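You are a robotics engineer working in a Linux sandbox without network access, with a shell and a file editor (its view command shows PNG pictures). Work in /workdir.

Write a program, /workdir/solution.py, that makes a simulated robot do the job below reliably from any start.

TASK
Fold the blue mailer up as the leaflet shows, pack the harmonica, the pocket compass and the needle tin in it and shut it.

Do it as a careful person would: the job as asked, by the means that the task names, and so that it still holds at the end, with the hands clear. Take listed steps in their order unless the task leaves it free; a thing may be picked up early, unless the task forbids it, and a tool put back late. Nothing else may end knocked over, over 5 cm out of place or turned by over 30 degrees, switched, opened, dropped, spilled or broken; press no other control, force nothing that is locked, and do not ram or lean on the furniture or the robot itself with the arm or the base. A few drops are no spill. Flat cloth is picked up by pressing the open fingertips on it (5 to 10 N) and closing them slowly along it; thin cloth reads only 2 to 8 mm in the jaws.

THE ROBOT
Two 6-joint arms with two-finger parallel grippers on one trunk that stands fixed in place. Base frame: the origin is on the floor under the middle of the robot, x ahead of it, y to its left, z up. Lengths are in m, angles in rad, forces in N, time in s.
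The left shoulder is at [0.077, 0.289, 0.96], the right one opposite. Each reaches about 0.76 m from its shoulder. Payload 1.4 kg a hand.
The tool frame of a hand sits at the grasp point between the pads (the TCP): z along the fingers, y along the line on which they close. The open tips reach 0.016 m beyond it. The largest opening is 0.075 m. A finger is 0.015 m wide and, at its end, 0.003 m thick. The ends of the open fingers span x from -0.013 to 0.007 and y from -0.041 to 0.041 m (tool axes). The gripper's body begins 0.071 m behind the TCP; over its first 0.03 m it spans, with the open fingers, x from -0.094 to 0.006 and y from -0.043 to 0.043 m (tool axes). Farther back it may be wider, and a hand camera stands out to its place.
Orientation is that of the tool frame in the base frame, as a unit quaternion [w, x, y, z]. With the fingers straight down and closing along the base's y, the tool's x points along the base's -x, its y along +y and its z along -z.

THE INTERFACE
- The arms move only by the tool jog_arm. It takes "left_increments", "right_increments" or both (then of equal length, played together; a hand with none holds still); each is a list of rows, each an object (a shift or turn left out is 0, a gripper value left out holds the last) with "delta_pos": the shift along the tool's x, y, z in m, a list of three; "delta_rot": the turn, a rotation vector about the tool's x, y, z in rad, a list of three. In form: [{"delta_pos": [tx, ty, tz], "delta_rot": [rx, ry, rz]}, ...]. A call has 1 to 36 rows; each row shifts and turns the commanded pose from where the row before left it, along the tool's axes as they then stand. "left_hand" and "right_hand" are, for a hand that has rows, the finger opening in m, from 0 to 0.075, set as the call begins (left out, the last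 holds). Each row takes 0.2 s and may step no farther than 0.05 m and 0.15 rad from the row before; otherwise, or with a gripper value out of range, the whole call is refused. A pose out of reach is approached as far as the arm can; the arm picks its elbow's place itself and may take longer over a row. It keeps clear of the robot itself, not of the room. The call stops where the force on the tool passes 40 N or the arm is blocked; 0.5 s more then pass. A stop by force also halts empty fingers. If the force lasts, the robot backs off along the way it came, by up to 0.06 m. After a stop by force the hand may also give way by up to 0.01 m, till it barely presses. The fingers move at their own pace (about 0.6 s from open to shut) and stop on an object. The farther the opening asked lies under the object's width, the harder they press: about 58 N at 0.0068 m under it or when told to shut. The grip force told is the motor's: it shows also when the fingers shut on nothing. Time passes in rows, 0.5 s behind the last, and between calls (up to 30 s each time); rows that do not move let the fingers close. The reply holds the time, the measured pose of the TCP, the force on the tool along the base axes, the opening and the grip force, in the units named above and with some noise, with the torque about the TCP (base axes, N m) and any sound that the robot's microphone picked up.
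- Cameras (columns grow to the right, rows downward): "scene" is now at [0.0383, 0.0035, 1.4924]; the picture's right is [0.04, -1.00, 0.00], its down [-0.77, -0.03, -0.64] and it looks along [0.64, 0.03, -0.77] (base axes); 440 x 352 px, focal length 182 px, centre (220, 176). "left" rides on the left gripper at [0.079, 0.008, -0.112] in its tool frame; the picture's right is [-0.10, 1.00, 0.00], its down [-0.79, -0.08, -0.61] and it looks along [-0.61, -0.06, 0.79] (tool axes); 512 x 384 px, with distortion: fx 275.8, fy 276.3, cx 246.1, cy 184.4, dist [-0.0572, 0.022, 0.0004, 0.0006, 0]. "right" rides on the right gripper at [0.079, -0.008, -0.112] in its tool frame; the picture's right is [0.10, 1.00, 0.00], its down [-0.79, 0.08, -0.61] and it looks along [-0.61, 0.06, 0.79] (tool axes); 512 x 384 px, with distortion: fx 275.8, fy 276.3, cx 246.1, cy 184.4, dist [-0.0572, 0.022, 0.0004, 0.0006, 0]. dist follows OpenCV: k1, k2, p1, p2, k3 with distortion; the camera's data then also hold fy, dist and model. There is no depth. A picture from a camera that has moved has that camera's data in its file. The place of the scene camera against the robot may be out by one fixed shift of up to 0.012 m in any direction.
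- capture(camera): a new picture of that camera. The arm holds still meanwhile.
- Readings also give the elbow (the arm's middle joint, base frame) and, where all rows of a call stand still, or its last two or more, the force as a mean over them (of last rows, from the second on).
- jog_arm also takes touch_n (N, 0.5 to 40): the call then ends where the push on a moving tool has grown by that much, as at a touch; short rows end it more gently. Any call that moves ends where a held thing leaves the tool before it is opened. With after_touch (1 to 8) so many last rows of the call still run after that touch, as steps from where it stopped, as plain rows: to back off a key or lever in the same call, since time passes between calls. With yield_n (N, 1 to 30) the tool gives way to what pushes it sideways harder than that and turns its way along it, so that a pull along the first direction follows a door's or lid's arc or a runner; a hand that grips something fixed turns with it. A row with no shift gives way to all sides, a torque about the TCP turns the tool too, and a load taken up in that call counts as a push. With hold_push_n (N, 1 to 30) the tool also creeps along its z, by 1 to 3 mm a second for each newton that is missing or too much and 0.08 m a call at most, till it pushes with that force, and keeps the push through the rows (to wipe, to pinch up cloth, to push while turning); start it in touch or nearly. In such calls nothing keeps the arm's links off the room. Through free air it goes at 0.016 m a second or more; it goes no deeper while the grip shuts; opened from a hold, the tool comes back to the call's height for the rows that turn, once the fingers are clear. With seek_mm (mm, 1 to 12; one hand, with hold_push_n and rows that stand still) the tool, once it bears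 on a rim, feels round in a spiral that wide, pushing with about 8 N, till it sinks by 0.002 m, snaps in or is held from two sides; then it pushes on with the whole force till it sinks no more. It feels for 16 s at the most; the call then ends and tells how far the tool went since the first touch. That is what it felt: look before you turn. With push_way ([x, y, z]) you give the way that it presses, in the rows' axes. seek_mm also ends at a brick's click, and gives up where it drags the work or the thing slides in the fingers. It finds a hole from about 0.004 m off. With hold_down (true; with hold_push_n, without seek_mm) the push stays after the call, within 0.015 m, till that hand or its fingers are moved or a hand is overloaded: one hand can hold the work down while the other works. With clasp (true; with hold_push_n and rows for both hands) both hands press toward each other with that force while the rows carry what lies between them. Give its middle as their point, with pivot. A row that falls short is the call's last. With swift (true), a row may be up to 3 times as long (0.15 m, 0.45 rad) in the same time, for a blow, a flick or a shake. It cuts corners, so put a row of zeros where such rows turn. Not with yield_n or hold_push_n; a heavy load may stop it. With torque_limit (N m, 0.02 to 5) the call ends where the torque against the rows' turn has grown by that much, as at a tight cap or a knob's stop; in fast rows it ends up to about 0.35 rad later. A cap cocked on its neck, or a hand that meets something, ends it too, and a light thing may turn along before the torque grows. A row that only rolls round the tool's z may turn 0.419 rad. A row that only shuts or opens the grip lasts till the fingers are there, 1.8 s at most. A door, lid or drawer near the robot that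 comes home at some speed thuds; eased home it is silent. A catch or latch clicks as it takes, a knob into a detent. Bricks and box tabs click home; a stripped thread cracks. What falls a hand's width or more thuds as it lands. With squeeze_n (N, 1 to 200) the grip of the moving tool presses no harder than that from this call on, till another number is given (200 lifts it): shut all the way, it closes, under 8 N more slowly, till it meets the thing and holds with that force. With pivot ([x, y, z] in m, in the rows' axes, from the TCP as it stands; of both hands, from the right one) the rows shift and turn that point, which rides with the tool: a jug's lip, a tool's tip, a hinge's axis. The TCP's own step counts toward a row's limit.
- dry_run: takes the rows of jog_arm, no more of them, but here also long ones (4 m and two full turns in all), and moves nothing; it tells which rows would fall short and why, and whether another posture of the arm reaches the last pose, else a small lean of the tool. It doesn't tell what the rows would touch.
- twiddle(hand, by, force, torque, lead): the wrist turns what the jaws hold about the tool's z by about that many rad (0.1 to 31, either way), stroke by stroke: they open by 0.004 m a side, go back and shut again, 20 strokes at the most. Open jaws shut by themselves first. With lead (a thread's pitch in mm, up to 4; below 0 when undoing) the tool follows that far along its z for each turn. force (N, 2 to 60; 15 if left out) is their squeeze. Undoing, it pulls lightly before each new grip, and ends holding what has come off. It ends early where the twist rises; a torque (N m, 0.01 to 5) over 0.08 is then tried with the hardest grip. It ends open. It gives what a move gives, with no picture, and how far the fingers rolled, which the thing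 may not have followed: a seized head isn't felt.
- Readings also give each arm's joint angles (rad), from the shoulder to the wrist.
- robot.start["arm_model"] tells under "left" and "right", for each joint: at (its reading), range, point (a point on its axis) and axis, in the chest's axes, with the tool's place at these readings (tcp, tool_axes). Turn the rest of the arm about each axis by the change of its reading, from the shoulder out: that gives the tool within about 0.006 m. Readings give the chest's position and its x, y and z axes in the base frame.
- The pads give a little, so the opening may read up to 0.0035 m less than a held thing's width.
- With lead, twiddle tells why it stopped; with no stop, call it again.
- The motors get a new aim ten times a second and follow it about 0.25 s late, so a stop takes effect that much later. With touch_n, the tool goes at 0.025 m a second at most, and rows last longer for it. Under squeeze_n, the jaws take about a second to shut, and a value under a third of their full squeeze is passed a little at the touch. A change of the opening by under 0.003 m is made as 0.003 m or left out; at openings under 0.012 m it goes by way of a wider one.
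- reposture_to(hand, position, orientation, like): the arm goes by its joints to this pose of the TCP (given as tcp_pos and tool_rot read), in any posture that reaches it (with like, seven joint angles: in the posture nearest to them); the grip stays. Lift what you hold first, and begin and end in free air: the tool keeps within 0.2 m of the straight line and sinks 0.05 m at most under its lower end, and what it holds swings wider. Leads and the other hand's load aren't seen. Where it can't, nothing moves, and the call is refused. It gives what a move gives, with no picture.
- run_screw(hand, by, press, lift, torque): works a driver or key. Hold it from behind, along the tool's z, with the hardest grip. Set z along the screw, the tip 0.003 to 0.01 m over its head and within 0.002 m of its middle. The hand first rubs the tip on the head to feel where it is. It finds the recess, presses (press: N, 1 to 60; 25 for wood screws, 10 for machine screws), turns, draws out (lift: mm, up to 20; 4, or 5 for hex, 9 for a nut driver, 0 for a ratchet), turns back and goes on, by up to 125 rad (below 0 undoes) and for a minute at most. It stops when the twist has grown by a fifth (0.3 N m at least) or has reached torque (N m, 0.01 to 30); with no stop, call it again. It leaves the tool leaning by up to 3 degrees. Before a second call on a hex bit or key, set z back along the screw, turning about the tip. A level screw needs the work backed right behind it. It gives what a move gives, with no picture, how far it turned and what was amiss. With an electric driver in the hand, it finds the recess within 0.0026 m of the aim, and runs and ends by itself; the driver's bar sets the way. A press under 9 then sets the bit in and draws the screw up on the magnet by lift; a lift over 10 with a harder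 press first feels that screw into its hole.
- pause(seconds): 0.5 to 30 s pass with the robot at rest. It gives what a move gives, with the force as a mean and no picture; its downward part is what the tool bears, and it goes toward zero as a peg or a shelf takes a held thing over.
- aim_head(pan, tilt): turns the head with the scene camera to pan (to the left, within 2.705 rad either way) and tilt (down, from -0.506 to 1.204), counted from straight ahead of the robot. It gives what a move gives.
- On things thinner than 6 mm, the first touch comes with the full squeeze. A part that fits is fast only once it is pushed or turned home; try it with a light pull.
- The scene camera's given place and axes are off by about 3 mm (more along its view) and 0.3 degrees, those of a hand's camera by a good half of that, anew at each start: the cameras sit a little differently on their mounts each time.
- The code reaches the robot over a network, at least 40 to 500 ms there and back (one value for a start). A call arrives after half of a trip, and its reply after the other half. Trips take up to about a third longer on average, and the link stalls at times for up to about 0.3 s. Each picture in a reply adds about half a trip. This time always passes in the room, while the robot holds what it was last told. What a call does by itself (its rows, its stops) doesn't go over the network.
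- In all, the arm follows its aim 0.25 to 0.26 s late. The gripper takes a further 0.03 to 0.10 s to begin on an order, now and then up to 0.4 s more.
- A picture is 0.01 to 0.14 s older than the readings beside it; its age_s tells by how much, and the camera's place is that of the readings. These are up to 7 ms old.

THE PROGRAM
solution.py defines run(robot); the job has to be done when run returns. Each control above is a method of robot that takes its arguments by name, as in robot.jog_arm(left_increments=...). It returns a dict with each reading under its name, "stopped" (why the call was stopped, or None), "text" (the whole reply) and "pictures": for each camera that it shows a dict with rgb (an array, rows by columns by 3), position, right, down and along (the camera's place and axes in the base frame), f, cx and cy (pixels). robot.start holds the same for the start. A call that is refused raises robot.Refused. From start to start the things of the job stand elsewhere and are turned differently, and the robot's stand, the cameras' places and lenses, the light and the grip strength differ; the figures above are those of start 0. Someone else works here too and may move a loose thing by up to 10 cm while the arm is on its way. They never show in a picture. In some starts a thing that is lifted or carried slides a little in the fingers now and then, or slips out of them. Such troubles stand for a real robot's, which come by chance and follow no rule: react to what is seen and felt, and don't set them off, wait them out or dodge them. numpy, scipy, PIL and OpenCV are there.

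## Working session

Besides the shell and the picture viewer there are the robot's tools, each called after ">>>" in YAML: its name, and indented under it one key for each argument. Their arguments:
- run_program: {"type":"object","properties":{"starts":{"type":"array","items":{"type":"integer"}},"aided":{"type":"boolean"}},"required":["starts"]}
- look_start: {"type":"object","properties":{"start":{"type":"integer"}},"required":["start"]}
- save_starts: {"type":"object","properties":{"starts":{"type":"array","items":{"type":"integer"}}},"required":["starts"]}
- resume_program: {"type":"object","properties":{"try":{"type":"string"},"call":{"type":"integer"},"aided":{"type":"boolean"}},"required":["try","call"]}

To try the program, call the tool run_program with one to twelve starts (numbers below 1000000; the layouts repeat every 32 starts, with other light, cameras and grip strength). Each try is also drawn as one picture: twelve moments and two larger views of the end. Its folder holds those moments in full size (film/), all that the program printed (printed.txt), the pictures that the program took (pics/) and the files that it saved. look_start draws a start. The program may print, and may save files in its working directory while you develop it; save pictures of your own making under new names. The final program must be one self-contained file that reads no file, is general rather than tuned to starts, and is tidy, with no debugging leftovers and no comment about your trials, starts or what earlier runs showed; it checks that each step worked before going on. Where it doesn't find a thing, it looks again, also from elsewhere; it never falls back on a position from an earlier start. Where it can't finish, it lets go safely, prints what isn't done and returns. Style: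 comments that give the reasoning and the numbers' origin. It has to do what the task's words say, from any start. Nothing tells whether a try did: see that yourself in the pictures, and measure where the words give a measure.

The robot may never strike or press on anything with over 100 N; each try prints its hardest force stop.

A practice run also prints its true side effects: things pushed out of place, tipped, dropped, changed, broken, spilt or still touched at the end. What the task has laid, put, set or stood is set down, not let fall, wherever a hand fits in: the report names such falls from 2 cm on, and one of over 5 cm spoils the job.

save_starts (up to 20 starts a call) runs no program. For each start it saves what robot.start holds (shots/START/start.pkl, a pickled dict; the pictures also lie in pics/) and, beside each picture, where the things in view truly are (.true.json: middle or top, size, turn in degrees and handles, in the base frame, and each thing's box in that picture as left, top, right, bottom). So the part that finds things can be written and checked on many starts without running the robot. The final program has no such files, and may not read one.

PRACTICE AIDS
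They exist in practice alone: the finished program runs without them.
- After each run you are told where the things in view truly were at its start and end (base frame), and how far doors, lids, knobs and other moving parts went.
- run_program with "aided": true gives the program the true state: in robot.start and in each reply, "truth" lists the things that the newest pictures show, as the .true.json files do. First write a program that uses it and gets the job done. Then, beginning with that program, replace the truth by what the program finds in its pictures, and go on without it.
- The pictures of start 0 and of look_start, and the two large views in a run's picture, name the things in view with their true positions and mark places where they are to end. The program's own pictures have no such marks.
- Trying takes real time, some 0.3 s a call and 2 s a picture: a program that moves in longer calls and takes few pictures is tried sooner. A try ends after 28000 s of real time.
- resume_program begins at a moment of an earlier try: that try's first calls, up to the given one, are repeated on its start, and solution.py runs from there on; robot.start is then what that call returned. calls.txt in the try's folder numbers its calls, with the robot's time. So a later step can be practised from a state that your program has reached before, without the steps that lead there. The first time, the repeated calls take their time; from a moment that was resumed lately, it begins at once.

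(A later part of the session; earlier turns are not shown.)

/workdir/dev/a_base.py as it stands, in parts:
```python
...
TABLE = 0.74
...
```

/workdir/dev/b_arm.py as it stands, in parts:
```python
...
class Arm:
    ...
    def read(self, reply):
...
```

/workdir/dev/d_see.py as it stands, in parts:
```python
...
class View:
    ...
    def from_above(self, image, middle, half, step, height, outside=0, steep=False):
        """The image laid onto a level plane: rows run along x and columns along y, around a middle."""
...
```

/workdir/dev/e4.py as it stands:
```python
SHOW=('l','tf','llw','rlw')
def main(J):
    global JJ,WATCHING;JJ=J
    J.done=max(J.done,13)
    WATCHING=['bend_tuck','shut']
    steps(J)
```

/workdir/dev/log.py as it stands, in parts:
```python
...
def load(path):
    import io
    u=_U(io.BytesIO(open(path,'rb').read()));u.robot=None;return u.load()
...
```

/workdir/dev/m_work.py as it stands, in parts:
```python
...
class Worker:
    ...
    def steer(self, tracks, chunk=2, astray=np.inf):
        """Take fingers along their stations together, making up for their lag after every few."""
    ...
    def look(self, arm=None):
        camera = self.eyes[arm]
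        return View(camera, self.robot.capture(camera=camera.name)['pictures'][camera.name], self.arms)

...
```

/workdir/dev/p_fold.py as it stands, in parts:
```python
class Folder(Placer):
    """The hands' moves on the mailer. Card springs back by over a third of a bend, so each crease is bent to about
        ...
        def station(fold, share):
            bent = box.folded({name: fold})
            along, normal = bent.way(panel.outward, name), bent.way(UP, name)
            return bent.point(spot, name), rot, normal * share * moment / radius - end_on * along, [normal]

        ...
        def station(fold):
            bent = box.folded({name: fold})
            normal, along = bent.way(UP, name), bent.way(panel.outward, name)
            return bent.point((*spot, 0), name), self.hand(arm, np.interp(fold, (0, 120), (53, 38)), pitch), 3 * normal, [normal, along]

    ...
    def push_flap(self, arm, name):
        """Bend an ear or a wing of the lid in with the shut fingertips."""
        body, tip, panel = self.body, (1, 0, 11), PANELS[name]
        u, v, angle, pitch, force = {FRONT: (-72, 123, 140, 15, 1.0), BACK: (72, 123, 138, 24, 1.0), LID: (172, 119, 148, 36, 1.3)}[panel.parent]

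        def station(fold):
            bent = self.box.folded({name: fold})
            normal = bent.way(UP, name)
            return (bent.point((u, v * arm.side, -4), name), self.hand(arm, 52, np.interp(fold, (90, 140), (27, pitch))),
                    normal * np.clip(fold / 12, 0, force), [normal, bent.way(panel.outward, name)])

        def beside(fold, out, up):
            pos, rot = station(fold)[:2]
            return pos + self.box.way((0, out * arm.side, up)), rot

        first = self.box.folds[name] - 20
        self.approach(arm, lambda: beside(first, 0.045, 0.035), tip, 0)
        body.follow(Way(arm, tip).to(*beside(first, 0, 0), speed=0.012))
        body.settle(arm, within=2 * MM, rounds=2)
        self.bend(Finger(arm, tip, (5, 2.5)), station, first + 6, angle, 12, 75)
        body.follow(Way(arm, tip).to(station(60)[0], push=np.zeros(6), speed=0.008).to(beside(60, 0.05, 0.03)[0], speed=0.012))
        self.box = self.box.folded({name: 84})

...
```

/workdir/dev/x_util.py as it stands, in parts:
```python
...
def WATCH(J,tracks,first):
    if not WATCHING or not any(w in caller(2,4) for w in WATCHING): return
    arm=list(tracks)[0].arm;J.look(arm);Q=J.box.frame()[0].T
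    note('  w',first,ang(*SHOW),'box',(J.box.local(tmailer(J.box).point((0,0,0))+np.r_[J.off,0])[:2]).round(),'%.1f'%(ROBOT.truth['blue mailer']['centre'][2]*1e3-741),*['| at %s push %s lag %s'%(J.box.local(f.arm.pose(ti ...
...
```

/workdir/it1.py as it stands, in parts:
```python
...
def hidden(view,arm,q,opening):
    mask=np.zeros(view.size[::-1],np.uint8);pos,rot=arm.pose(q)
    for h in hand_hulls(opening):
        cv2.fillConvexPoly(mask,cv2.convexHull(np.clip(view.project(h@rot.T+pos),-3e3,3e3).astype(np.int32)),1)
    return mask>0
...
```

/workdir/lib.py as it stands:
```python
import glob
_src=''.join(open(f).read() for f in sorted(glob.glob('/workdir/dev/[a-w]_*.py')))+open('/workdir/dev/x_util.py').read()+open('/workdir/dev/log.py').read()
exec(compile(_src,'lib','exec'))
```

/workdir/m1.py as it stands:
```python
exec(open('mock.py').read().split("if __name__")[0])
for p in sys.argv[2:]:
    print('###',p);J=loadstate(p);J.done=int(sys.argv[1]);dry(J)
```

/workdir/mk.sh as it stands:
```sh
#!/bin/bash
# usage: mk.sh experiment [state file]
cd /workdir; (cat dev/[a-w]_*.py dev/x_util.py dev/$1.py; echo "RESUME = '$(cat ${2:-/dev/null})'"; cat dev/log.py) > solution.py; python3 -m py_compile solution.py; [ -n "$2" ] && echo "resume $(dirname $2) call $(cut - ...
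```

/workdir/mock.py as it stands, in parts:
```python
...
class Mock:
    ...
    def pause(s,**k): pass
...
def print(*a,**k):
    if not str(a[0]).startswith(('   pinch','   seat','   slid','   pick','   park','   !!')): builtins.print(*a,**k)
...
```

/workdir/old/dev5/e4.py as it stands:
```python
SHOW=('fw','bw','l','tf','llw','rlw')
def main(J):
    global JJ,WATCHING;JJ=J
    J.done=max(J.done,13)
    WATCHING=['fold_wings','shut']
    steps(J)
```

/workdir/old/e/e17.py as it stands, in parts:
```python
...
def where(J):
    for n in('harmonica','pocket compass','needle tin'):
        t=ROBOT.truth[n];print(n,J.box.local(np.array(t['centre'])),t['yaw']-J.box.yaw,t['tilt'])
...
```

```bash
cd /workdir && sed -i 's/LID: (172, 119, 148, 36, 1.3)/LID: (172, 119, 159, 40, 1.6)/' dev/p_fold.py && cat >> dev/e4.py <<'E'
_bend=Folder.bend
def bend(s,finger,station,first,angle,seconds,back_to):
    s.steer({finger: [station(fold) for fold in np.r_[np.arange(first, angle, 5), [angle] * 6]]})
    global WATCHING;w=WATCHING;WATCHING=[''];WATCH(s,{finger:0},-1);s.look();WATCHING=w
    s.robot.pause(seconds=seconds)
    s.steer({finger: [station(fold) for fold in np.arange(angle, back_to, -6)]})
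Folder.bend=bend
E
python3 m1.py 13 runs/070_start13/state_left_side.txt; ./mk.sh e4 runs/070_start13/state_left_side.txt
```

```text
### runs/070_start13/state_left_side.txt
resume runs/070_start13 call 827
```

>>> resume_program:
  try: "runs/070_start13"
  call: 827
  aided: true

```text
start 13: the program ran to its end; ended at 1216 s after 212 calls; force stops 0; side effects: none; picture: runs/075_start13/film.png
truly, at the start (base frame, m): blue mailer middle [0.469, 0.072, 0.741], turned -18.0 degrees; harmonica middle [0.422, -0.323, 0.748], turned 170.0 degrees; blue mailer inside top [0.47, 0.076, 0.743], turned -18.0 degrees; pocket compass middle [0.459, -0.174, 0.748], turned 68.0 degrees; needle tin middle [0.533, 0.516, 0.748], turned 133.0 degrees; blue mailer left front ear middle [0.341, 0.027, 0.741], turned to -0.0 degrees (shut 90.0, open 0.0); blue mailer front wall middle [0.443, -0.007, 0.741], turned to 0.0 degrees (shut 90.0, open 0.0); blue mailer left inner wall middle [0.289, 0.129, 0.741], turned to -0.0 degrees (shut 90.0, open 0.0); blue mailer left wall top middle [0.321, 0.119, 0.741], turned to -0.0 degrees (shut 90.0, open 0.0); blue mailer left outer wall middle [0.354, 0.108, 0.741], turned to -0.0 degrees (shut 90.0, open 0.0); blue mailer left back ear middle [0.391, 0.182, 0.741], turned to 0.0 degrees (shut 90.0, open 0.0); blue mailer left lid wing middle [0.424, 0.259, 0.741], turned to 0.0 degrees (shut 90.0, open 0.0); blue mailer right front ear middle [0.546, -0.039, 0.741], turned to -0.0 degrees (shut 90.0, open 0.0); blue mailer back wall middle [0.494, 0.151, 0.741], turned to -0.0 degrees (shut 90.0, open 0.0); blue mailer lid middle [0.519, 0.228, 0.741], turned to -0.0 degrees (shut 90.0, open 0.0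); blue mailer right outer wall middle [0.583, 0.035, 0.741], turned to -0.0 degrees (shut 90.0, open 0.0)
truly, at the end (base frame, m): harmonica middle [0.358, -0.378, 0.748], turned 165.0 degrees; pocket compass middle [0.574, -0.246, 0.748], turned 57.0 degrees; needle tin middle [0.533, 0.516, 0.748], turned 133.0 degrees; copper shield can middle [0.405, -0.47, 0.773], turned -90.0 degrees; blue mailer left wall top middle [0.378, 0.127, 0.804], turned to 92.4 degrees (shut 90.0, open 0.0); blue mailer left outer wall middle [0.378, 0.13, 0.773], turned to 89.6 degrees (shut 90.0, open 0.0); blue mailer left inner wall middle [0.378, 0.123, 0.774], turned to 86.9 degrees (shut 90.0, open 0.0); blue mailer left lid wing middle [0.379, 0.117, 0.779], turned to 94.6 degrees (shut 90.0, open 0.0); copper shield can middle [0.405, -0.56, 0.773], turned -90.0 degrees; silvered amplifier tube middle [0.527, -0.482, 0.79], turned -90.0 degrees; blue mailer lid middle [0.379, 0.042, 0.802], turned to 91.5 degrees (shut 90.0, open 0.0); blue mailer right wall top middle [0.379, -0.043, 0.804], turned to 91.8 degrees (shut 90.0, open 0.0); blue mailer front wall middle [0.326, 0.042, 0.773], turned to 89.4 degrees (shut 90.0, open 0.0); blue mailer right outer wall middle [0.379, -0.047, 0.773], turned to 89.6 degrees (shut 90.0, open 0.0); blue mailer right inner wall middle [0.379, -0.039, 0.774], turned to 87.6 degrees (shut 90.0, open 0.0); blue mailer right lid wing middle [0.381, -0.033, 0.779], turned to 95.8 degrees (shut 90.0, open 0.0)
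truly, parts that move: blue mailer left front ear turns from 90 (shut) to 0 (open) degrees: -0 at the start, -0 to 89.5 on the way, 89.4 at the end; blue mailer front wall turns from 90 (shut) to 0 (open) degrees: 0 at the start, 0 to 91.2 on the way, 89.4 at the end; blue mailer left inner wall turns from 90 (shut) to 0 (open) degrees: -0 at the start, -0 to 86.9 on the way, 86.9 at the end; blue mailer left wall top turns from 90 (shut) to 0 (open) degrees: -0 at the start, -0 to 93.6 on the way, 92.4 at the end; blue mailer left outer wall turns from 90 (shut) to 0 (open) degrees: -0 at the start, -0 to 89.6 on the way, 89.6 at the end; blue mailer left back ear turns from 90 (shut) to 0 (open) degrees: 0 at the start, 0 to 89.4 on the way, 89.4 at the end; blue mailer left lid wing turns from 90 (shut) to 0 (open) degrees: 0 at the start, -0.1 to 158.1 on the way, 94.6 at the end; blue mailer right front ear turns from 90 (shut) to 0 (open) degrees: -0 at the start, -0 to 89.4 on the way, 89.4 at the end
all steps done
```

```bash
cd /workdir; cut -c1-180 runs/075_start13/notes.txt
```

```text
827 ===== fold_wings
833 M pinch<pinch_tuck err 3 1 0.6 (prior 1 -3 -0.2) fw=89 bw=89 l=-7(+3) tf=17(-5) lfe=90 lbe=89 low=93 lwt=94 liw=90 llw=-0(-4) rfe=90 rbe=90 row=90(-3) rwt=93 riw=86(+4) misfit 
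843    pinch tuck flap right 2.0
849 M push_flap<fold_wings err 2 1 1.0 (prior 2 1 0.6) fw=89 bw=89 l=-6 tf=17 lfe=89 lbe=89 low=90(+4) lwt=94 liw=86(+4) rfe=90 rbe=90 row=90(-3) rwt=93 riw=86(+4) rlw=0(+7) misfit
874   w -1 l=-5 tf=15 llw=158 rlw=0 box [10. -4.] 2.0 | at [ 38  40 123] push [ 2.1 -1.7 -0.2] lag [-1  0  1]
894 M pinch<pinch_tuck err 3 -2 -0.1 (prior -5 -0 1.0) fw=90 bw=90 l=-6(+3) tf=17 lfe=89 lbe=89 low=90(+4) lwt=94 liw=86(+4) llw=95(+7) rfe=90 rbe=90 row=90(-3) rwt=93 riw=86(+4) m
904    pinch tuck flap left 2.0
910 M push_flap<fold_wings err 4 -0 -0.8 (prior 1 -2 -0.1) fw=90 bw=90 l=-6(+3) tf=16(-3) lfe=89 lbe=89 low=90(+4) lwt=94 liw=86(+4) llw=95(+6) rfe=89 rbe=89 row=90(-3) rwt=93 riw=
936   w -1 l=-6 tf=16 llw=95 rlw=163 box [1. 0.] 1.0 | at [ 37 -39 120] push [ 0.9 -0.8 -0. ] lag [-2 -1  3]
954   w 0 l=-6 tf=88 llw=95 rlw=97 box [-4.  5.] 6.0 | at [ 53  35 158] push [  0.   0. -10.] lag [2 0 9]
959 == checkpoint fold_wings t 1147.8
959 ===== shut
965 M close_lid<shut err 3 -3 0.2 (prior 6 -4 0.0) fw=90 bw=90 l=-7 tf=51 lfe=89 lbe=89 low=90(+4) lwt=93 liw=86(+4) llw=95(+5) rfe=89 rbe=89 row=90(-3) rwt=93 riw=86(+4) rlw=96(-1
972   w 0 l=-5 tf=54 llw=95 rlw=96 box [-3.  3.] 0.0 | at [ 28  17 194] push [-0.6  0.  -0.8] lag [ 1 -2 -7]
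974   w 2 l=-3 tf=61 llw=95 rlw=96 box [-3.  3.] 0.0 | at [ 25  17 185] push [-0.4  0.  -3.4] lag [ 0 -2 -2]
976   w 4 l=-2 tf=70 llw=95 rlw=96 box [-3.  3.] 0.0 | at [ 21  17 179] push [ 0.1 -0.  -4.5] lag [ 0 -2 -2]
978   w 6 l=-2 tf=76 llw=95 rlw=96 box [-3.  3.] 0.0 | at [ 21  17 176] push [ 0.8 -0.  -4.9] lag [-2 -2 -3]
980   w 8 l=-3 tf=87 llw=95 rlw=96 box [-3.  3.] 1.0 | at [ 21  18 170] push [ 1.5 -0.  -5.5] lag [-5 -3 -3]
982   w 10 l=-3 tf=95 llw=95 rlw=96 box [-3.  3.] 1.0 | at [ 21  17 165] push [ 1.9 -0.  -5.3] lag [-9 -2 -5]
984   w 12 l=-3 tf=104 llw=95 rlw=96 box [-3.  3.] 1.0 | at [ 20  17 159] push [ 1.9 -0.  -5.2] lag [-10  -2  -6]
986   w 14 l=-2 tf=107 llw=95 rlw=96 box [-3.  3.] 0.0 | at [ 19  17 157] push [ 1.2 -0.  -5.4] lag [-9 -2 -7]
988   w 40 l=-0 tf=102 llw=95 rlw=96 box [-3.  3.] 0.0 | at [ 15  17 159] push [-0.2  0.  -1. ] lag [ -4  -2 -15]
990   w 0 l=10 tf=107 llw=95 rlw=96 box [-3.  3.] 0.0 | at [  0  17 149] push [-0.2  0.  -3.5] lag [ 5 -2 -8]
992   w 2 l=12 tf=110 llw=95 rlw=96 box [-3.  3.] 0.0 | at [ -4  17 145] push [ 0.2 -0.  -3.5] lag [  2  -2 -10]
994   w 4 l=11 tf=116 llw=95 rlw=96 box [-3.  3.] 0.0 | at [ -9  16 137] push [ 0.4 -0.  -3.5] lag [-1 -1 -8]
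996   w 6 l=14 tf=117 llw=95 rlw=96 box [-3.  3.] 0.0 | at [-13  16 133] push [ 0.5 -0.  -3.5] lag [ -4  -1 -11]
998   w 8 l=19 tf=120 llw=95 rlw=96 box [-3.  3.] 0.0 | at [-18  16 125] push [ 0.2  0.  -3.8] lag [ -4  -1 -11]
1000   w 10 l=25 tf=121 llw=95 rlw=96 box [-3.  3.] 0.0 | at [-24  15 117] push [-0.2 -0.  -4.3] lag [ -3   0 -11]
1002   w 12 l=33 tf=120 llw=95 rlw=96 box [-3.  3.] 0.0 | at [-32  16 108] push [-0.8  0.  -5. ] lag [ 2 -1 -6]
1005 M close_lid<shut err 2 -1 0.1 (prior 3 -3 0.2) fw=90 bw=91 l=33 tf=120(-4) lfe=89 lbe=89 low=90(+4) lwt=93 liw=86(+4) llw=95(+6) rfe=89 rbe=89 row=90(-3) rwt=93 riw=86(+4) rlw
1007   w 44 l=37 tf=116 llw=95 rlw=96 box [-2.  1.] 0.0 | at [-37  14 102] push [-1.  -0.  -5.3] lag [ 6  1 -4]
1009   w 0 l=50 tf=110 llw=95 rlw=96 box [-2.  1.] 0.0 | at [-46  15  89] push [-0.7 -0.  -5.7] lag [11  0  0]
1011   w 2 l=56 tf=107 llw=95 rlw=96 box [-2.  1.] 0.0 | at [-49  15  82] push [-0.3  0.  -5.8] lag [12  0 -2]
1013   w 4 l=70 tf=104 llw=95 rlw=96 box [-1.  2.] 0.0 | at [-52  17  64] push [-0.3 -0.  -6.6] lag [14 -2  6]
1015   w 6 l=69 tf=106 llw=95 rlw=96 box [5. 0.] 0.0 | at [-45  17  64] push [ 0.5 -0.  -6.3] lag [ 7 -2 -3]
1017   w 8 l=69 tf=106 llw=95 rlw=96 box [5. 0.] 0.0 | at [-46  17  63] push [-0.1  0.  -8. ] lag [ 8 -2 -4]
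1019   w 48 l=70 tf=103 llw=95 rlw=96 box [5. 0.] 1.0 | at [-4 16 83] push [-0.4  0.  -7.9] lag [ 2 -1  2]
1021   w 54 l=83 tf=96 llw=95 rlw=96 box [-12.  10.] 0.0 | at [-17  25  71] push [-0.3 -0.  -7.8] lag [ 15 -10  14]
1023   w 66 l=84 tf=95 llw=95 rlw=96 box [-13.  10.] 0.0 | at [-17  28  74] push [ 0.2  0.  -5.1] lag [ 15 -13  12]
1025   w 0 l=84 tf=95 llw=95 rlw=96 box [-13.  10.] 0.0 | at [-11  22  75] push [ 0.7 -0.  -4. ] lag [ 7 -7  5]
1027   w 2 l=84 tf=95 llw=95 rlw=96 box [-13.  10.] 0.0 | at [-3 18 75] push [ 1.5 -0.  -3.2] lag [-2 -3 -1]
1029   w 4 l=84 tf=95 llw=95 rlw=96 box [-13.  10.] 0.0 | at [-2 17 74] push [ 1.6  0.  -2.9] lag [-3 -2 -5]
1031   w 6 l=88 tf=91 llw=95 rlw=96 box [-11.  10.] 0.0 | at [-1 18 66] push [ 2.4  0.  -4.2] lag [-4 -3 -4]
1033   w 8 l=90 tf=89 llw=95 rlw=96 box [-11.  10.] 0.0 | at [-1 18 64] push [ 2.3  0.  -4.9] lag [-4 -3 -4]
1039 M shut err 2 -3 0.9 (prior 11 -10 0.1) fw=89 bw=91 l=92(-7) tf=88 lfe=89 lbe=89 low=90(+4) lwt=92 liw=87(+3) llw=95(+5) rfe=89 rbe=89 row=90(-3) rwt=92 riw=88 rlw=96(-12) misf
1039 == checkpoint shut t None
```

```bash
cd /workdir && ls runs/*/f0*.pk runs/*/survey.pk | tr '\n' ' '; ls runs/*/s0*.pk | wc -l; grep -h " S \| F \| found \|in hand\|in box" runs/06[2-9]*/notes.txt runs/070*/notes.txt | cut -c1-110 | head -120
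```

```text
runs/058_start13/survey.pk runs/058_start16/survey.pk runs/058_start2/survey.pk runs/058_start21/survey.pk runs/058_start23/survey.pk runs/058_start25/survey.pk runs/060_start24/f0081.pk runs/062_start0/f0093.pk runs/062_start13/f0087.pk runs/062_start2/f0088.pk runs/062_start22/f0088.pk runs/063_start0/f0088.pk runs/063_start13/f0084.pk runs/063_start2/f0088.pk runs/063_start24/f0082.pk runs/067_start13/f0084.pk runs/067_start13/f0830.pk runs/067_start22/f0087.pk runs/067_start24/f0082.pk runs/067_start5/f0085.pk runs/068_start13/f0085.pk runs/068_start22/f0089.pk runs/068_start24/f0089.pk runs/068_start5/f0092.pk 94
93    found harmonica 0.65 [ 452. -276.] -60
93    found pocket compass 0.78 [ 419. -615.] 0.0
93    found needle tin 0.74 [437. 240.] -10
93 F ('h', array([-0.,  2.])) ('pc', array([-130., -393.])) ('nt', array([1., 0.]))
99 S harmonica 0.61 [-2.  2.] -2
115 S harmonica 1.02 [1.6 0. ] 0
120 S pocket compass 0.59 [ 3. -2.] 0
137 S pocket compass 0.77 [ 3.7 -2.7] 0
142 S needle tin 1.10 [1. 2.] 0
160 S needle tin 1.07 [1.6 2. ] 1
87    found harmonica 0.66 [ 425. -324.] -10
87    found pocket compass 0.85 [ 467. -174.] 0.0
87    found needle tin 0.50 [533. 519.] -40
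87 F ('h', array([ 1., -2.])) ('pc', array([ 3., -0.])) ('nt', array([-2.,  2.]))
90 S harmonica 0.67 [ 3. -4.] 0
108 S harmonica 0.67 [ 2.1 -3.3] -2
112 S pocket compass 0.91 [ 4. -1.] 0
132 S pocket compass 0.84 [ 3.4 -1.9] 0
88    found harmonica 0.73 [ 587. -192.] -80
88    found pocket compass 0.74 [ 452. -135.] 0.0
88    found needle tin 0.68 [539. 426.] -60
88 F ('h', array([-1., -1.])) ('pc', array([-0.,  0.])) ('nt', array([3., 2.]))
93 S harmonica 0.44 [ 2. -2.] 0
114 S harmonica 0.78 [-1.1 -0.9] 0
119 S pocket compass 0.75 [ 2. -0.] 0
137 S pocket compass 0.67 [ 2.7 -1.8] 0
88    found harmonica 0.45 [ 500. -231.] -30
88    found pocket compass 0.73 [ 626. -243.] 0.0
88    found needle tin 0.50 [377. 345.] 60
88 F ('h', array([-0., -3.])) ('pc', array([ 2., -1.])) ('nt', array([-2., -1.]))
94 S harmonica 0.64 [ 1. -4.] 2
111 S harmonica 0.69 [ 2.5 -1.6] 0
116 S needle tin 1.15 [-2.  1.] -1
135 S needle tin 1.14 [-1.5  1.4] 0
88    found harmonica 0.63 [ 452. -276.] -60
88    found pocket compass 0.82 [ 419. -618.] 0.0
88    found needle tin 0.70 [437. 243.] -20
88 F ('h', array([-0.,  2.])) ('pc', array([-130., -396.])) ('nt', array([1., 3.]))
92 S harmonica 0.60 [-3.  4.] -2
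109 S harmonica 1.07 [1.9 2.1] 0
113 S pocket compass 0.59 [ 4. -3.] 0
130 S pocket compass 0.74 [ 4.  -2.6] 0
135 S needle tin 1.10 [1. 2.] 0
153 S needle tin 1.06 [0.9 1.1] 1
84    found harmonica 0.66 [ 425. -324.] -10
84    found pocket compass 0.91 [ 467. -174.] 0.0
84    found needle tin 0.52 [527. 510.] -40
84 F ('h', array([ 1., -2.])) ('pc', array([ 3., -0.])) ('nt', array([-8., -7.]))
89 S harmonica 0.68 [ 3. -4.] 0
104 S harmonica 0.67 [ 1.8 -5.4] 0
108 S pocket compass 0.80 [ 4. -1.] 0
126 S pocket compass 0.80 [ 3.3 -1.8] 0
88    found harmonica 0.71 [ 587. -192.] -80
88    found pocket compass 0.73 [ 452. -135.] 0.0
88    found needle tin 0.65 [539. 426.] -40
88 F ('h', array([-1., -1.])) ('pc', array([-0.,  0.])) ('nt', array([3., 2.]))
93 S harmonica 0.41 [ 1. -2.] 0
110 S harmonica 0.78 [ 0.9 -1.1] 1
115 S pocket compass 0.75 [ 2. -1.] 0
136 S pocket compass 0.65 [ 3.8 -2. ] 0
82    found harmonica 0.39 [ 410. -270.] 10
82    found pocket compass 0.46 [ 428. -372.] 0.0
82    found needle tin 0.48 [581. 411.] -90
82 F ('h', array([ 1., -1.])) ('pc', array([0., 2.])) ('nt', array([-11.,  -0.]))
87 S harmonica 0.38 [ -27. -117.] -84
108 S harmonica 0.26 [ -56.7 -108.1] 20
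113 S pocket compass 0.33 [0. 0.] 0
130 S pocket compass 0.32 [-1.   0.2] 0
84    found harmonica 0.67 [ 425. -324.] -10
84    found pocket compass 0.92 [ 467. -174.] 0.0
84    found needle tin 0.51 [527. 510.] -40
84 F ('h', array([ 1., -2.])) ('pc', array([ 3., -0.])) ('nt', array([-8., -7.]))
89 S harmonica 0.67 [ 3. -5.] -2
105 S harmonica 0.66 [ 1.7 -4.3] 0
109 S pocket compass 0.86 [ 3. -2.] 0
126 S pocket compass 0.80 [ 3.2 -2.7] 0
776 S harmonica 0.61 [ 1. -4.] 0
790    in hand 0.75 [ 2.1 -0.7]
803    in box harmonica 0.3142857142857143 35
830    found harmonica 0.53 [332. -48.] 50
830 F ('h', array([-104.,  -93.]))
87    found harmonica 0.46 [ 500. -231.] -30
87    found pocket compass 0.73 [ 626. -243.] 0.0
87    found needle tin 0.47 [377. 345.] 60
87 F ('h', array([-1., -2.])) ('pc', array([ 1., -1.])) ('nt', array([-3., -0.]))
93 S harmonica 0.63 [ 0. -4.] 0
112 S harmonica 0.67 [ 1.3 -3.3] 0
118 S needle tin 1.15 [-1.  1.] 0
137 S needle tin 1.12 [-1.7 -0.3] 2
82    found harmonica 0.38 [ 410. -270.] 10
82    found pocket compass 0.47 [ 428. -372.] 0.0
82    found needle tin 0.52 [590. 411.] -80
82 F ('h', array([ 2., -1.])) ('pc', array([0., 2.])) ('nt', array([-1., -0.]))
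86 S harmonica 0.34 [ -27. -116.] -84
102 S harmonica 0.26 [ -56.4 -109. ] 20
106 S pocket compass 0.33 [1. 0.] 0
124 S pocket compass 0.34 [-0.7  0.2] 0
85    found harmonica 0.37 [599. 537.] -80
85    found pocket compass 0.87 [ 548. -201.] 0.0
85    found needle tin 0.65 [371. 354.] 20
85 F ('h', array([182., 786.])) ('pc', array([1., 0.])) ('nt', array([-2., -1.]))
90 S harmonica 1.16 [0. 1.] 1
111 S harmonica 0.18 [10.3  4.3] -23
115 S pocket compass 0.44 [3. 0.] 0
132 S pocket compass 0.51 [ 5.2 -0.9] 0
137 S needle tin 1.02 [-2.  1.] 0
158 S needle tin 1.03 [-0.7  2.3] 2
85    found harmonica 0.70 [ 425. -324.] -10
85    found pocket compass 0.90 [ 467. -174.] 0.0
85    found needle tin 0.52 [533. 519.] -40
85 F ('h', array([ 1., -2.])) ('pc', array([ 3., -0.])) ('nt', array([-2.,  2.]))
90 S harmonica 0.68 [ 3. -4.] -2
106 S harmonica 0.31 [24. -8.] 0
109 S harmonica 0.78 [ 2. -5.] 0
125 S harmonica 0.79 [-1.2 -5.5] 2
130 S pocket compass 0.84 [ 4. -2.] 0
148 S pocket compass 0.86 [ 4.3 -2.8] 0
846 S harmonica 0.72 [ 0. -5.] 2
859    in hand 0.62 [ 2.2 -0.5]
873    in box harmonica 0.34410708455762323 3063
```

```bash
cd /workdir && cat > sv.py <<'E'
exec(open('lib.py').read())
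rows=[]
for p in ['runs/063_start0/f0088.pk','runs/063_start2/f0088.pk','runs/068_start5/f0092.pk','runs/068_start13/f0085.pk','runs/068_start22/f0089.pk','runs/068_start24/f0089.pk']:
    d=load(p);V=d['views'];row=[]
    for name,(pos,yaw) in d['truth'].items():
        L=[np.where(v.hidden[...,None]>0,np.nan,v.rgb.astype(np.float32)).astype(np.float32) for v in V]
        tops=[v.from_above(l,pos,0.08,0.001,TABLE+0.016,(np.nan,)*3,steep=True) for v,l in zip(V,L)]
        ok=[t for t in tops if np.isfinite(t[50:110,50:110]).all()]
        m=np.nanmedian(tops,0);print(p,name,len(ok))
        row+= [np.nan_to_num(m),np.nan_to_num(ok[-1]) if ok else 0*np.nan_to_num(m)]
    rows.append(np.hstack(row))
cv2.imwrite('v/a.png',cv2.resize(np.vstack(rows)[:,:,::-1].astype(np.uint8),None,fx=1.3,fy=1.3))
E
python3 sv.py 2>&1 | grep -v Warn | grep runs
```

```text
runs/063_start0/f0088.pk harmonica 5
runs/063_start0/f0088.pk pocket compass 2
runs/063_start0/f0088.pk needle tin 5
runs/063_start2/f0088.pk harmonica 2
runs/063_start2/f0088.pk pocket compass 7
runs/063_start2/f0088.pk needle tin 2
runs/068_start5/f0092.pk harmonica 4
runs/068_start5/f0092.pk pocket compass 1
runs/068_start5/f0092.pk needle tin 3
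runs/068_start13/f0085.pk harmonica 3
runs/068_start13/f0085.pk pocket compass 4
runs/068_start13/f0085.pk needle tin 0
runs/068_start22/f0089.pk harmonica 4
runs/068_start22/f0089.pk pocket compass 3
runs/068_start22/f0089.pk needle tin 2
runs/068_start24/f0089.pk harmonica 3
runs/068_start24/f0089.pk pocket compass 3
runs/068_start24/f0089.pk needle tin 3
```

View /workdir/v/a.png

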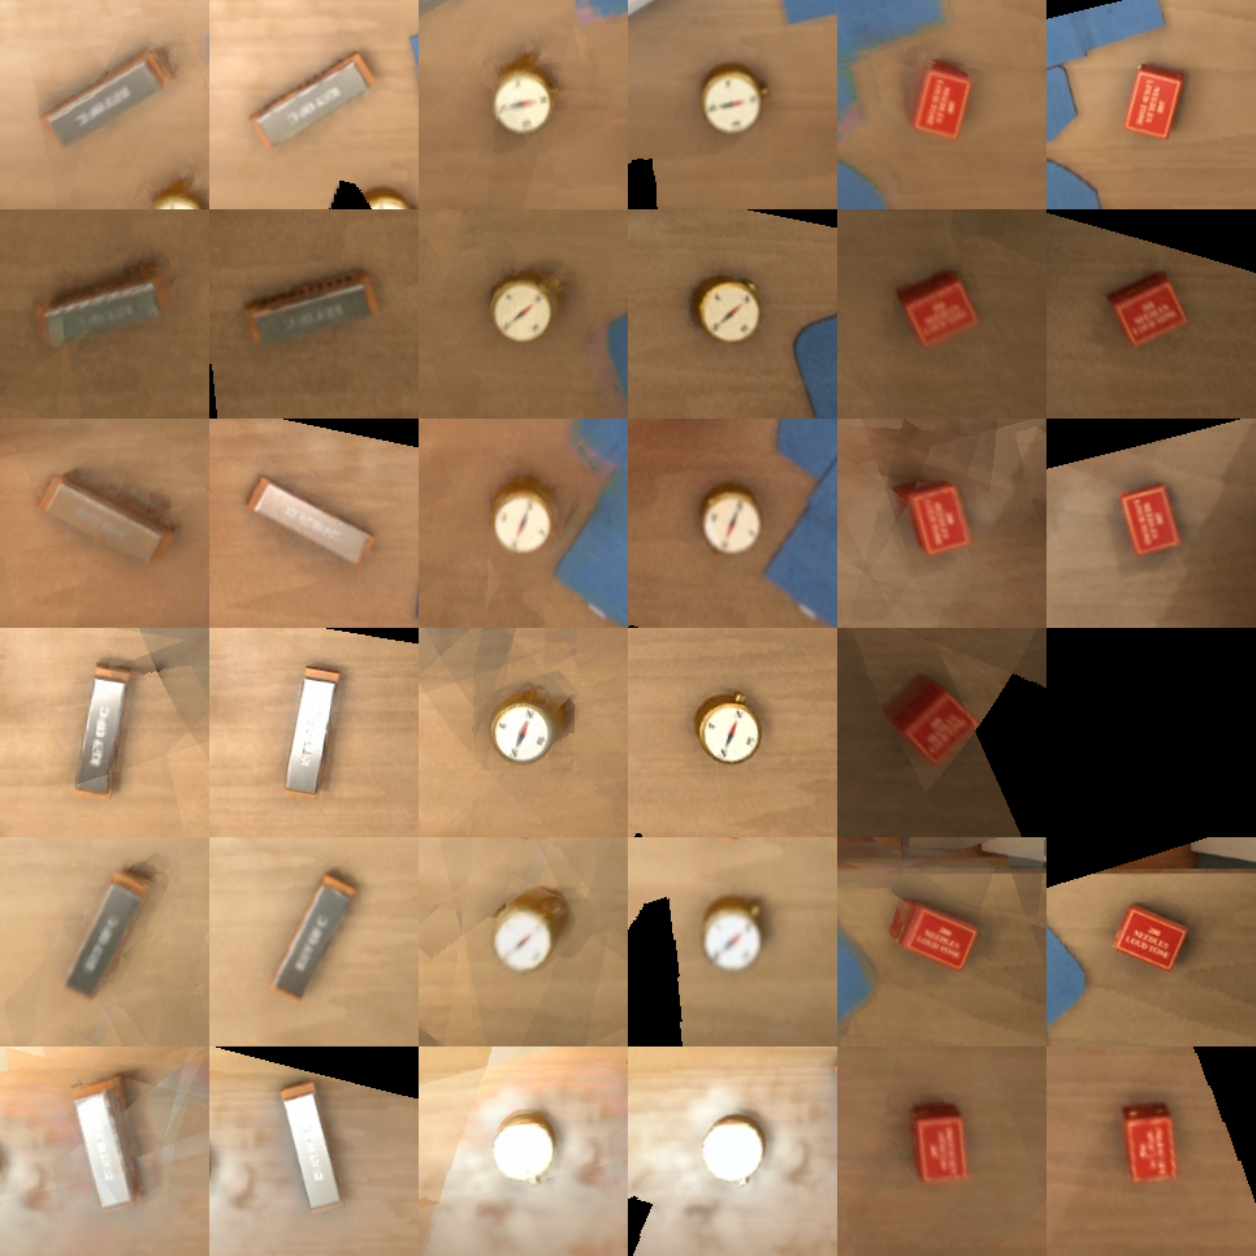

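```bash
cd /workdir && cat look58.py | head -30; python3 - <<'E'
import json,glob
import numpy as np
P={}
for s in range(32):
    for f in glob.glob('shots/%d/pics/*.true.json'%s)+glob.glob('shots/%d/*.true.json'%s):
        d=json.load(open(f));d=d if isinstance(d,list) else d.get('things',d)
        for t in d:
            if t['name'] in('harmonica','pocket compass','needle tin'): P[s,t['name']]=t
print(list(P.values())[0]);print(list(P.values())[1]);print(list(P.values())[2])
for n in('harmonica','pocket compass','needle tin'):
    print(n,[ (s,tuple(int(1000*c) for c in t['centre'][:2])) for (s,k),t in P.items() if k==n])
E
```

```text
exec(open('lib.py').read())
import sys
ims=[]
for s in (25,23,16,21,2):
    D=load('runs/058_start%s/survey.pk'%s)
    M=D['more']
    for v in [M[1],M[3],M[4],M[5]]: ims.append(cv2.resize(np.ascontiguousarray(v.rgb[::-1,::-1]),(480,360)))
W=np.vstack([np.hstack(ims[i:i+4]) for i in range(0,len(ims),4)])
cv2.imwrite('v/a.png',W[:,:,::-1])
{'name': 'harmonica', 'centre': [0.457, -0.278, 0.748], 'size': [0.1, 0.027, 0.017], 'yaw': -58.0, 'tilt': 0, 'foot_top_z': [0.74, 0.757], 'box': [-20, 163, 32, 207]}
{'name': 'pocket compass', 'centre': [0.553, -0.219, 0.748], 'size': [0.048, 0.054, 0.016], 'yaw': 12.0, 'tilt': 0, 'foot_top_z': [0.74, 0.756], 'box': [53, 217, 87, 243]}
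{'name': 'needle tin', 'centre': [0.441, 0.24, 0.748], 'size': [0.048, 0.036, 0.016], 'yaw': -14.0, 'tilt': 0, 'foot_top_z': [0.74, 0.756], 'box': [343, 136, 386, 176]}
harmonica [(0, (457, -278)), (1, (298, -165)), (2, (585, -193)), (3, (500, -221)), (4, (415, -311)), (5, (422, -254)), (6, (371, -204)), (7, (426, -325)), (8, (427, -227)), (9, (458, -251)), (10, (272, -144)), (11, (365, -355)), (12, (500, -299)), (13, (422, -323)), (14, (476, -245)), (15, (502, -357)), (16, (329, -192)), (17, (520, -406)), (18, (429, -288)), (19, (311, -190)), (20, (338, -141)), (21, (414, -341)), (22, (507, -228)), (23, (391, -386)), (24, (409, -269)), (25, (742, -288)), (26, (417, -311)), (27, (444, -217)), (28, (355, -327)), (29, (403, -124)), (30, (522, -274)), (31, (250, -186))]
pocket compass [(0, (553, -219)), (1, (421, -272)), (2, (447, -135)), (3, (356, -310)), (4, (562, -340)), (5, (555, -207)), (6, (561, -352)), (7, (546, -238)), (8, (369, -340)), (9, (449, -140)), (10, (431, -195)), (11, (509, -278)), (12, (403, -316)), (13, (459, -174)), (14, (612, -134)), (15, (395, -366)), (16, (464, -249)), (17, (562, -167)), (18, (643, -358)), (19, (374, -354)), (20, (554, -285)), (21, (494, -255)), (22, (629, -239)), (23, (485, -433)), (24, (431, -373)), (25, (579, -334)), (26, (513, -225)), (27, (555, -280)), (28, (520, -293)), (29, (377, -277)), (30, (364, -402)), (31, (405, -268))]
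needle tin [(0, (441, 240)), (1, (307, 453)), (2, (533, 422)), (3, (379, 451)), (4, (265, 284)), (5, (378, 350)), (6, (396, 155)), (7, (523, 148)), (8, (305, 317)), (9, (356, 363)), (10, (492, 340)), (11, (494, 296)), (12, (422, 386)), (13, (533, 516)), (14, (476, 370)), (15, (592, 126)), (16, (355, 456)), (17, (430, 261)), (18, (447, 347)), (19, (313, 383)), (20, (442, 428)), (21, (316, 220)), (22, (386, 346)), (23, (584, 294)), (24, (592, 411)), (25, (483, 146)), (26, (251, 203)), (27, (380, 274)), (28, (358, 244)), (29, (457, 321)), (30, (598, 272)), (31, (352, 325))]
```

```bash
cd /workdir; ls; ls dev; wc -l dev/*; cat mk.sh
```

```text
__pycache__
cal1.py
cal2.py
cal3.py
cal4.py
dev
flat1.py
flat2.py
fm.sh
geo.py
it1.py
it2.py
it3.py
kin.py
kp.py
last.sh
lib.py
look58.py
m1.py
mk.sh
mock.py
mont.py
off.py
old
p1.py
p2.py
p3.py
p4.py
p5.py
pics
plan.py
r1.py
reach.py
rect.py
room.py
runs
shots
slot.py
solution.py
start0
sv.py
t1.py
t2.py
tab.py
top.py
v
wing.py
a_base.py
b_arm.py
c_box.py
d_see.py
e1.py
e2.py
e3.py
e4.py
f_room.py
log.py
m_work.py
n_pack.py
o_place.py
p_fold.py
q_job.py
x_util.py
   133 dev/a_base.py
   271 dev/b_arm.py
   116 dev/c_box.py
   330 dev/d_see.py
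    10 dev/e1.py
    10 dev/e2.py
     6 dev/e3.py
    13 dev/e4.py
   140 dev/f_room.py
    73 dev/log.py
   195 dev/m_work.py
   197 dev/n_pack.py
   110 dev/o_place.py
   360 dev/p_fold.py
   116 dev/q_job.py
    82 dev/x_util.py
  2162 total
#!/bin/bash
# usage: mk.sh experiment [state file]
cd /workdir; (cat dev/[a-w]_*.py dev/x_util.py dev/$1.py; echo "RESUME = '$(cat ${2:-/dev/null})'"; cat dev/log.py) > solution.py; python3 -m py_compile solution.py; [ -n "$2" ] && echo "resume $(dirname $2) call $(cut -d' ' -f1 $2)"
```

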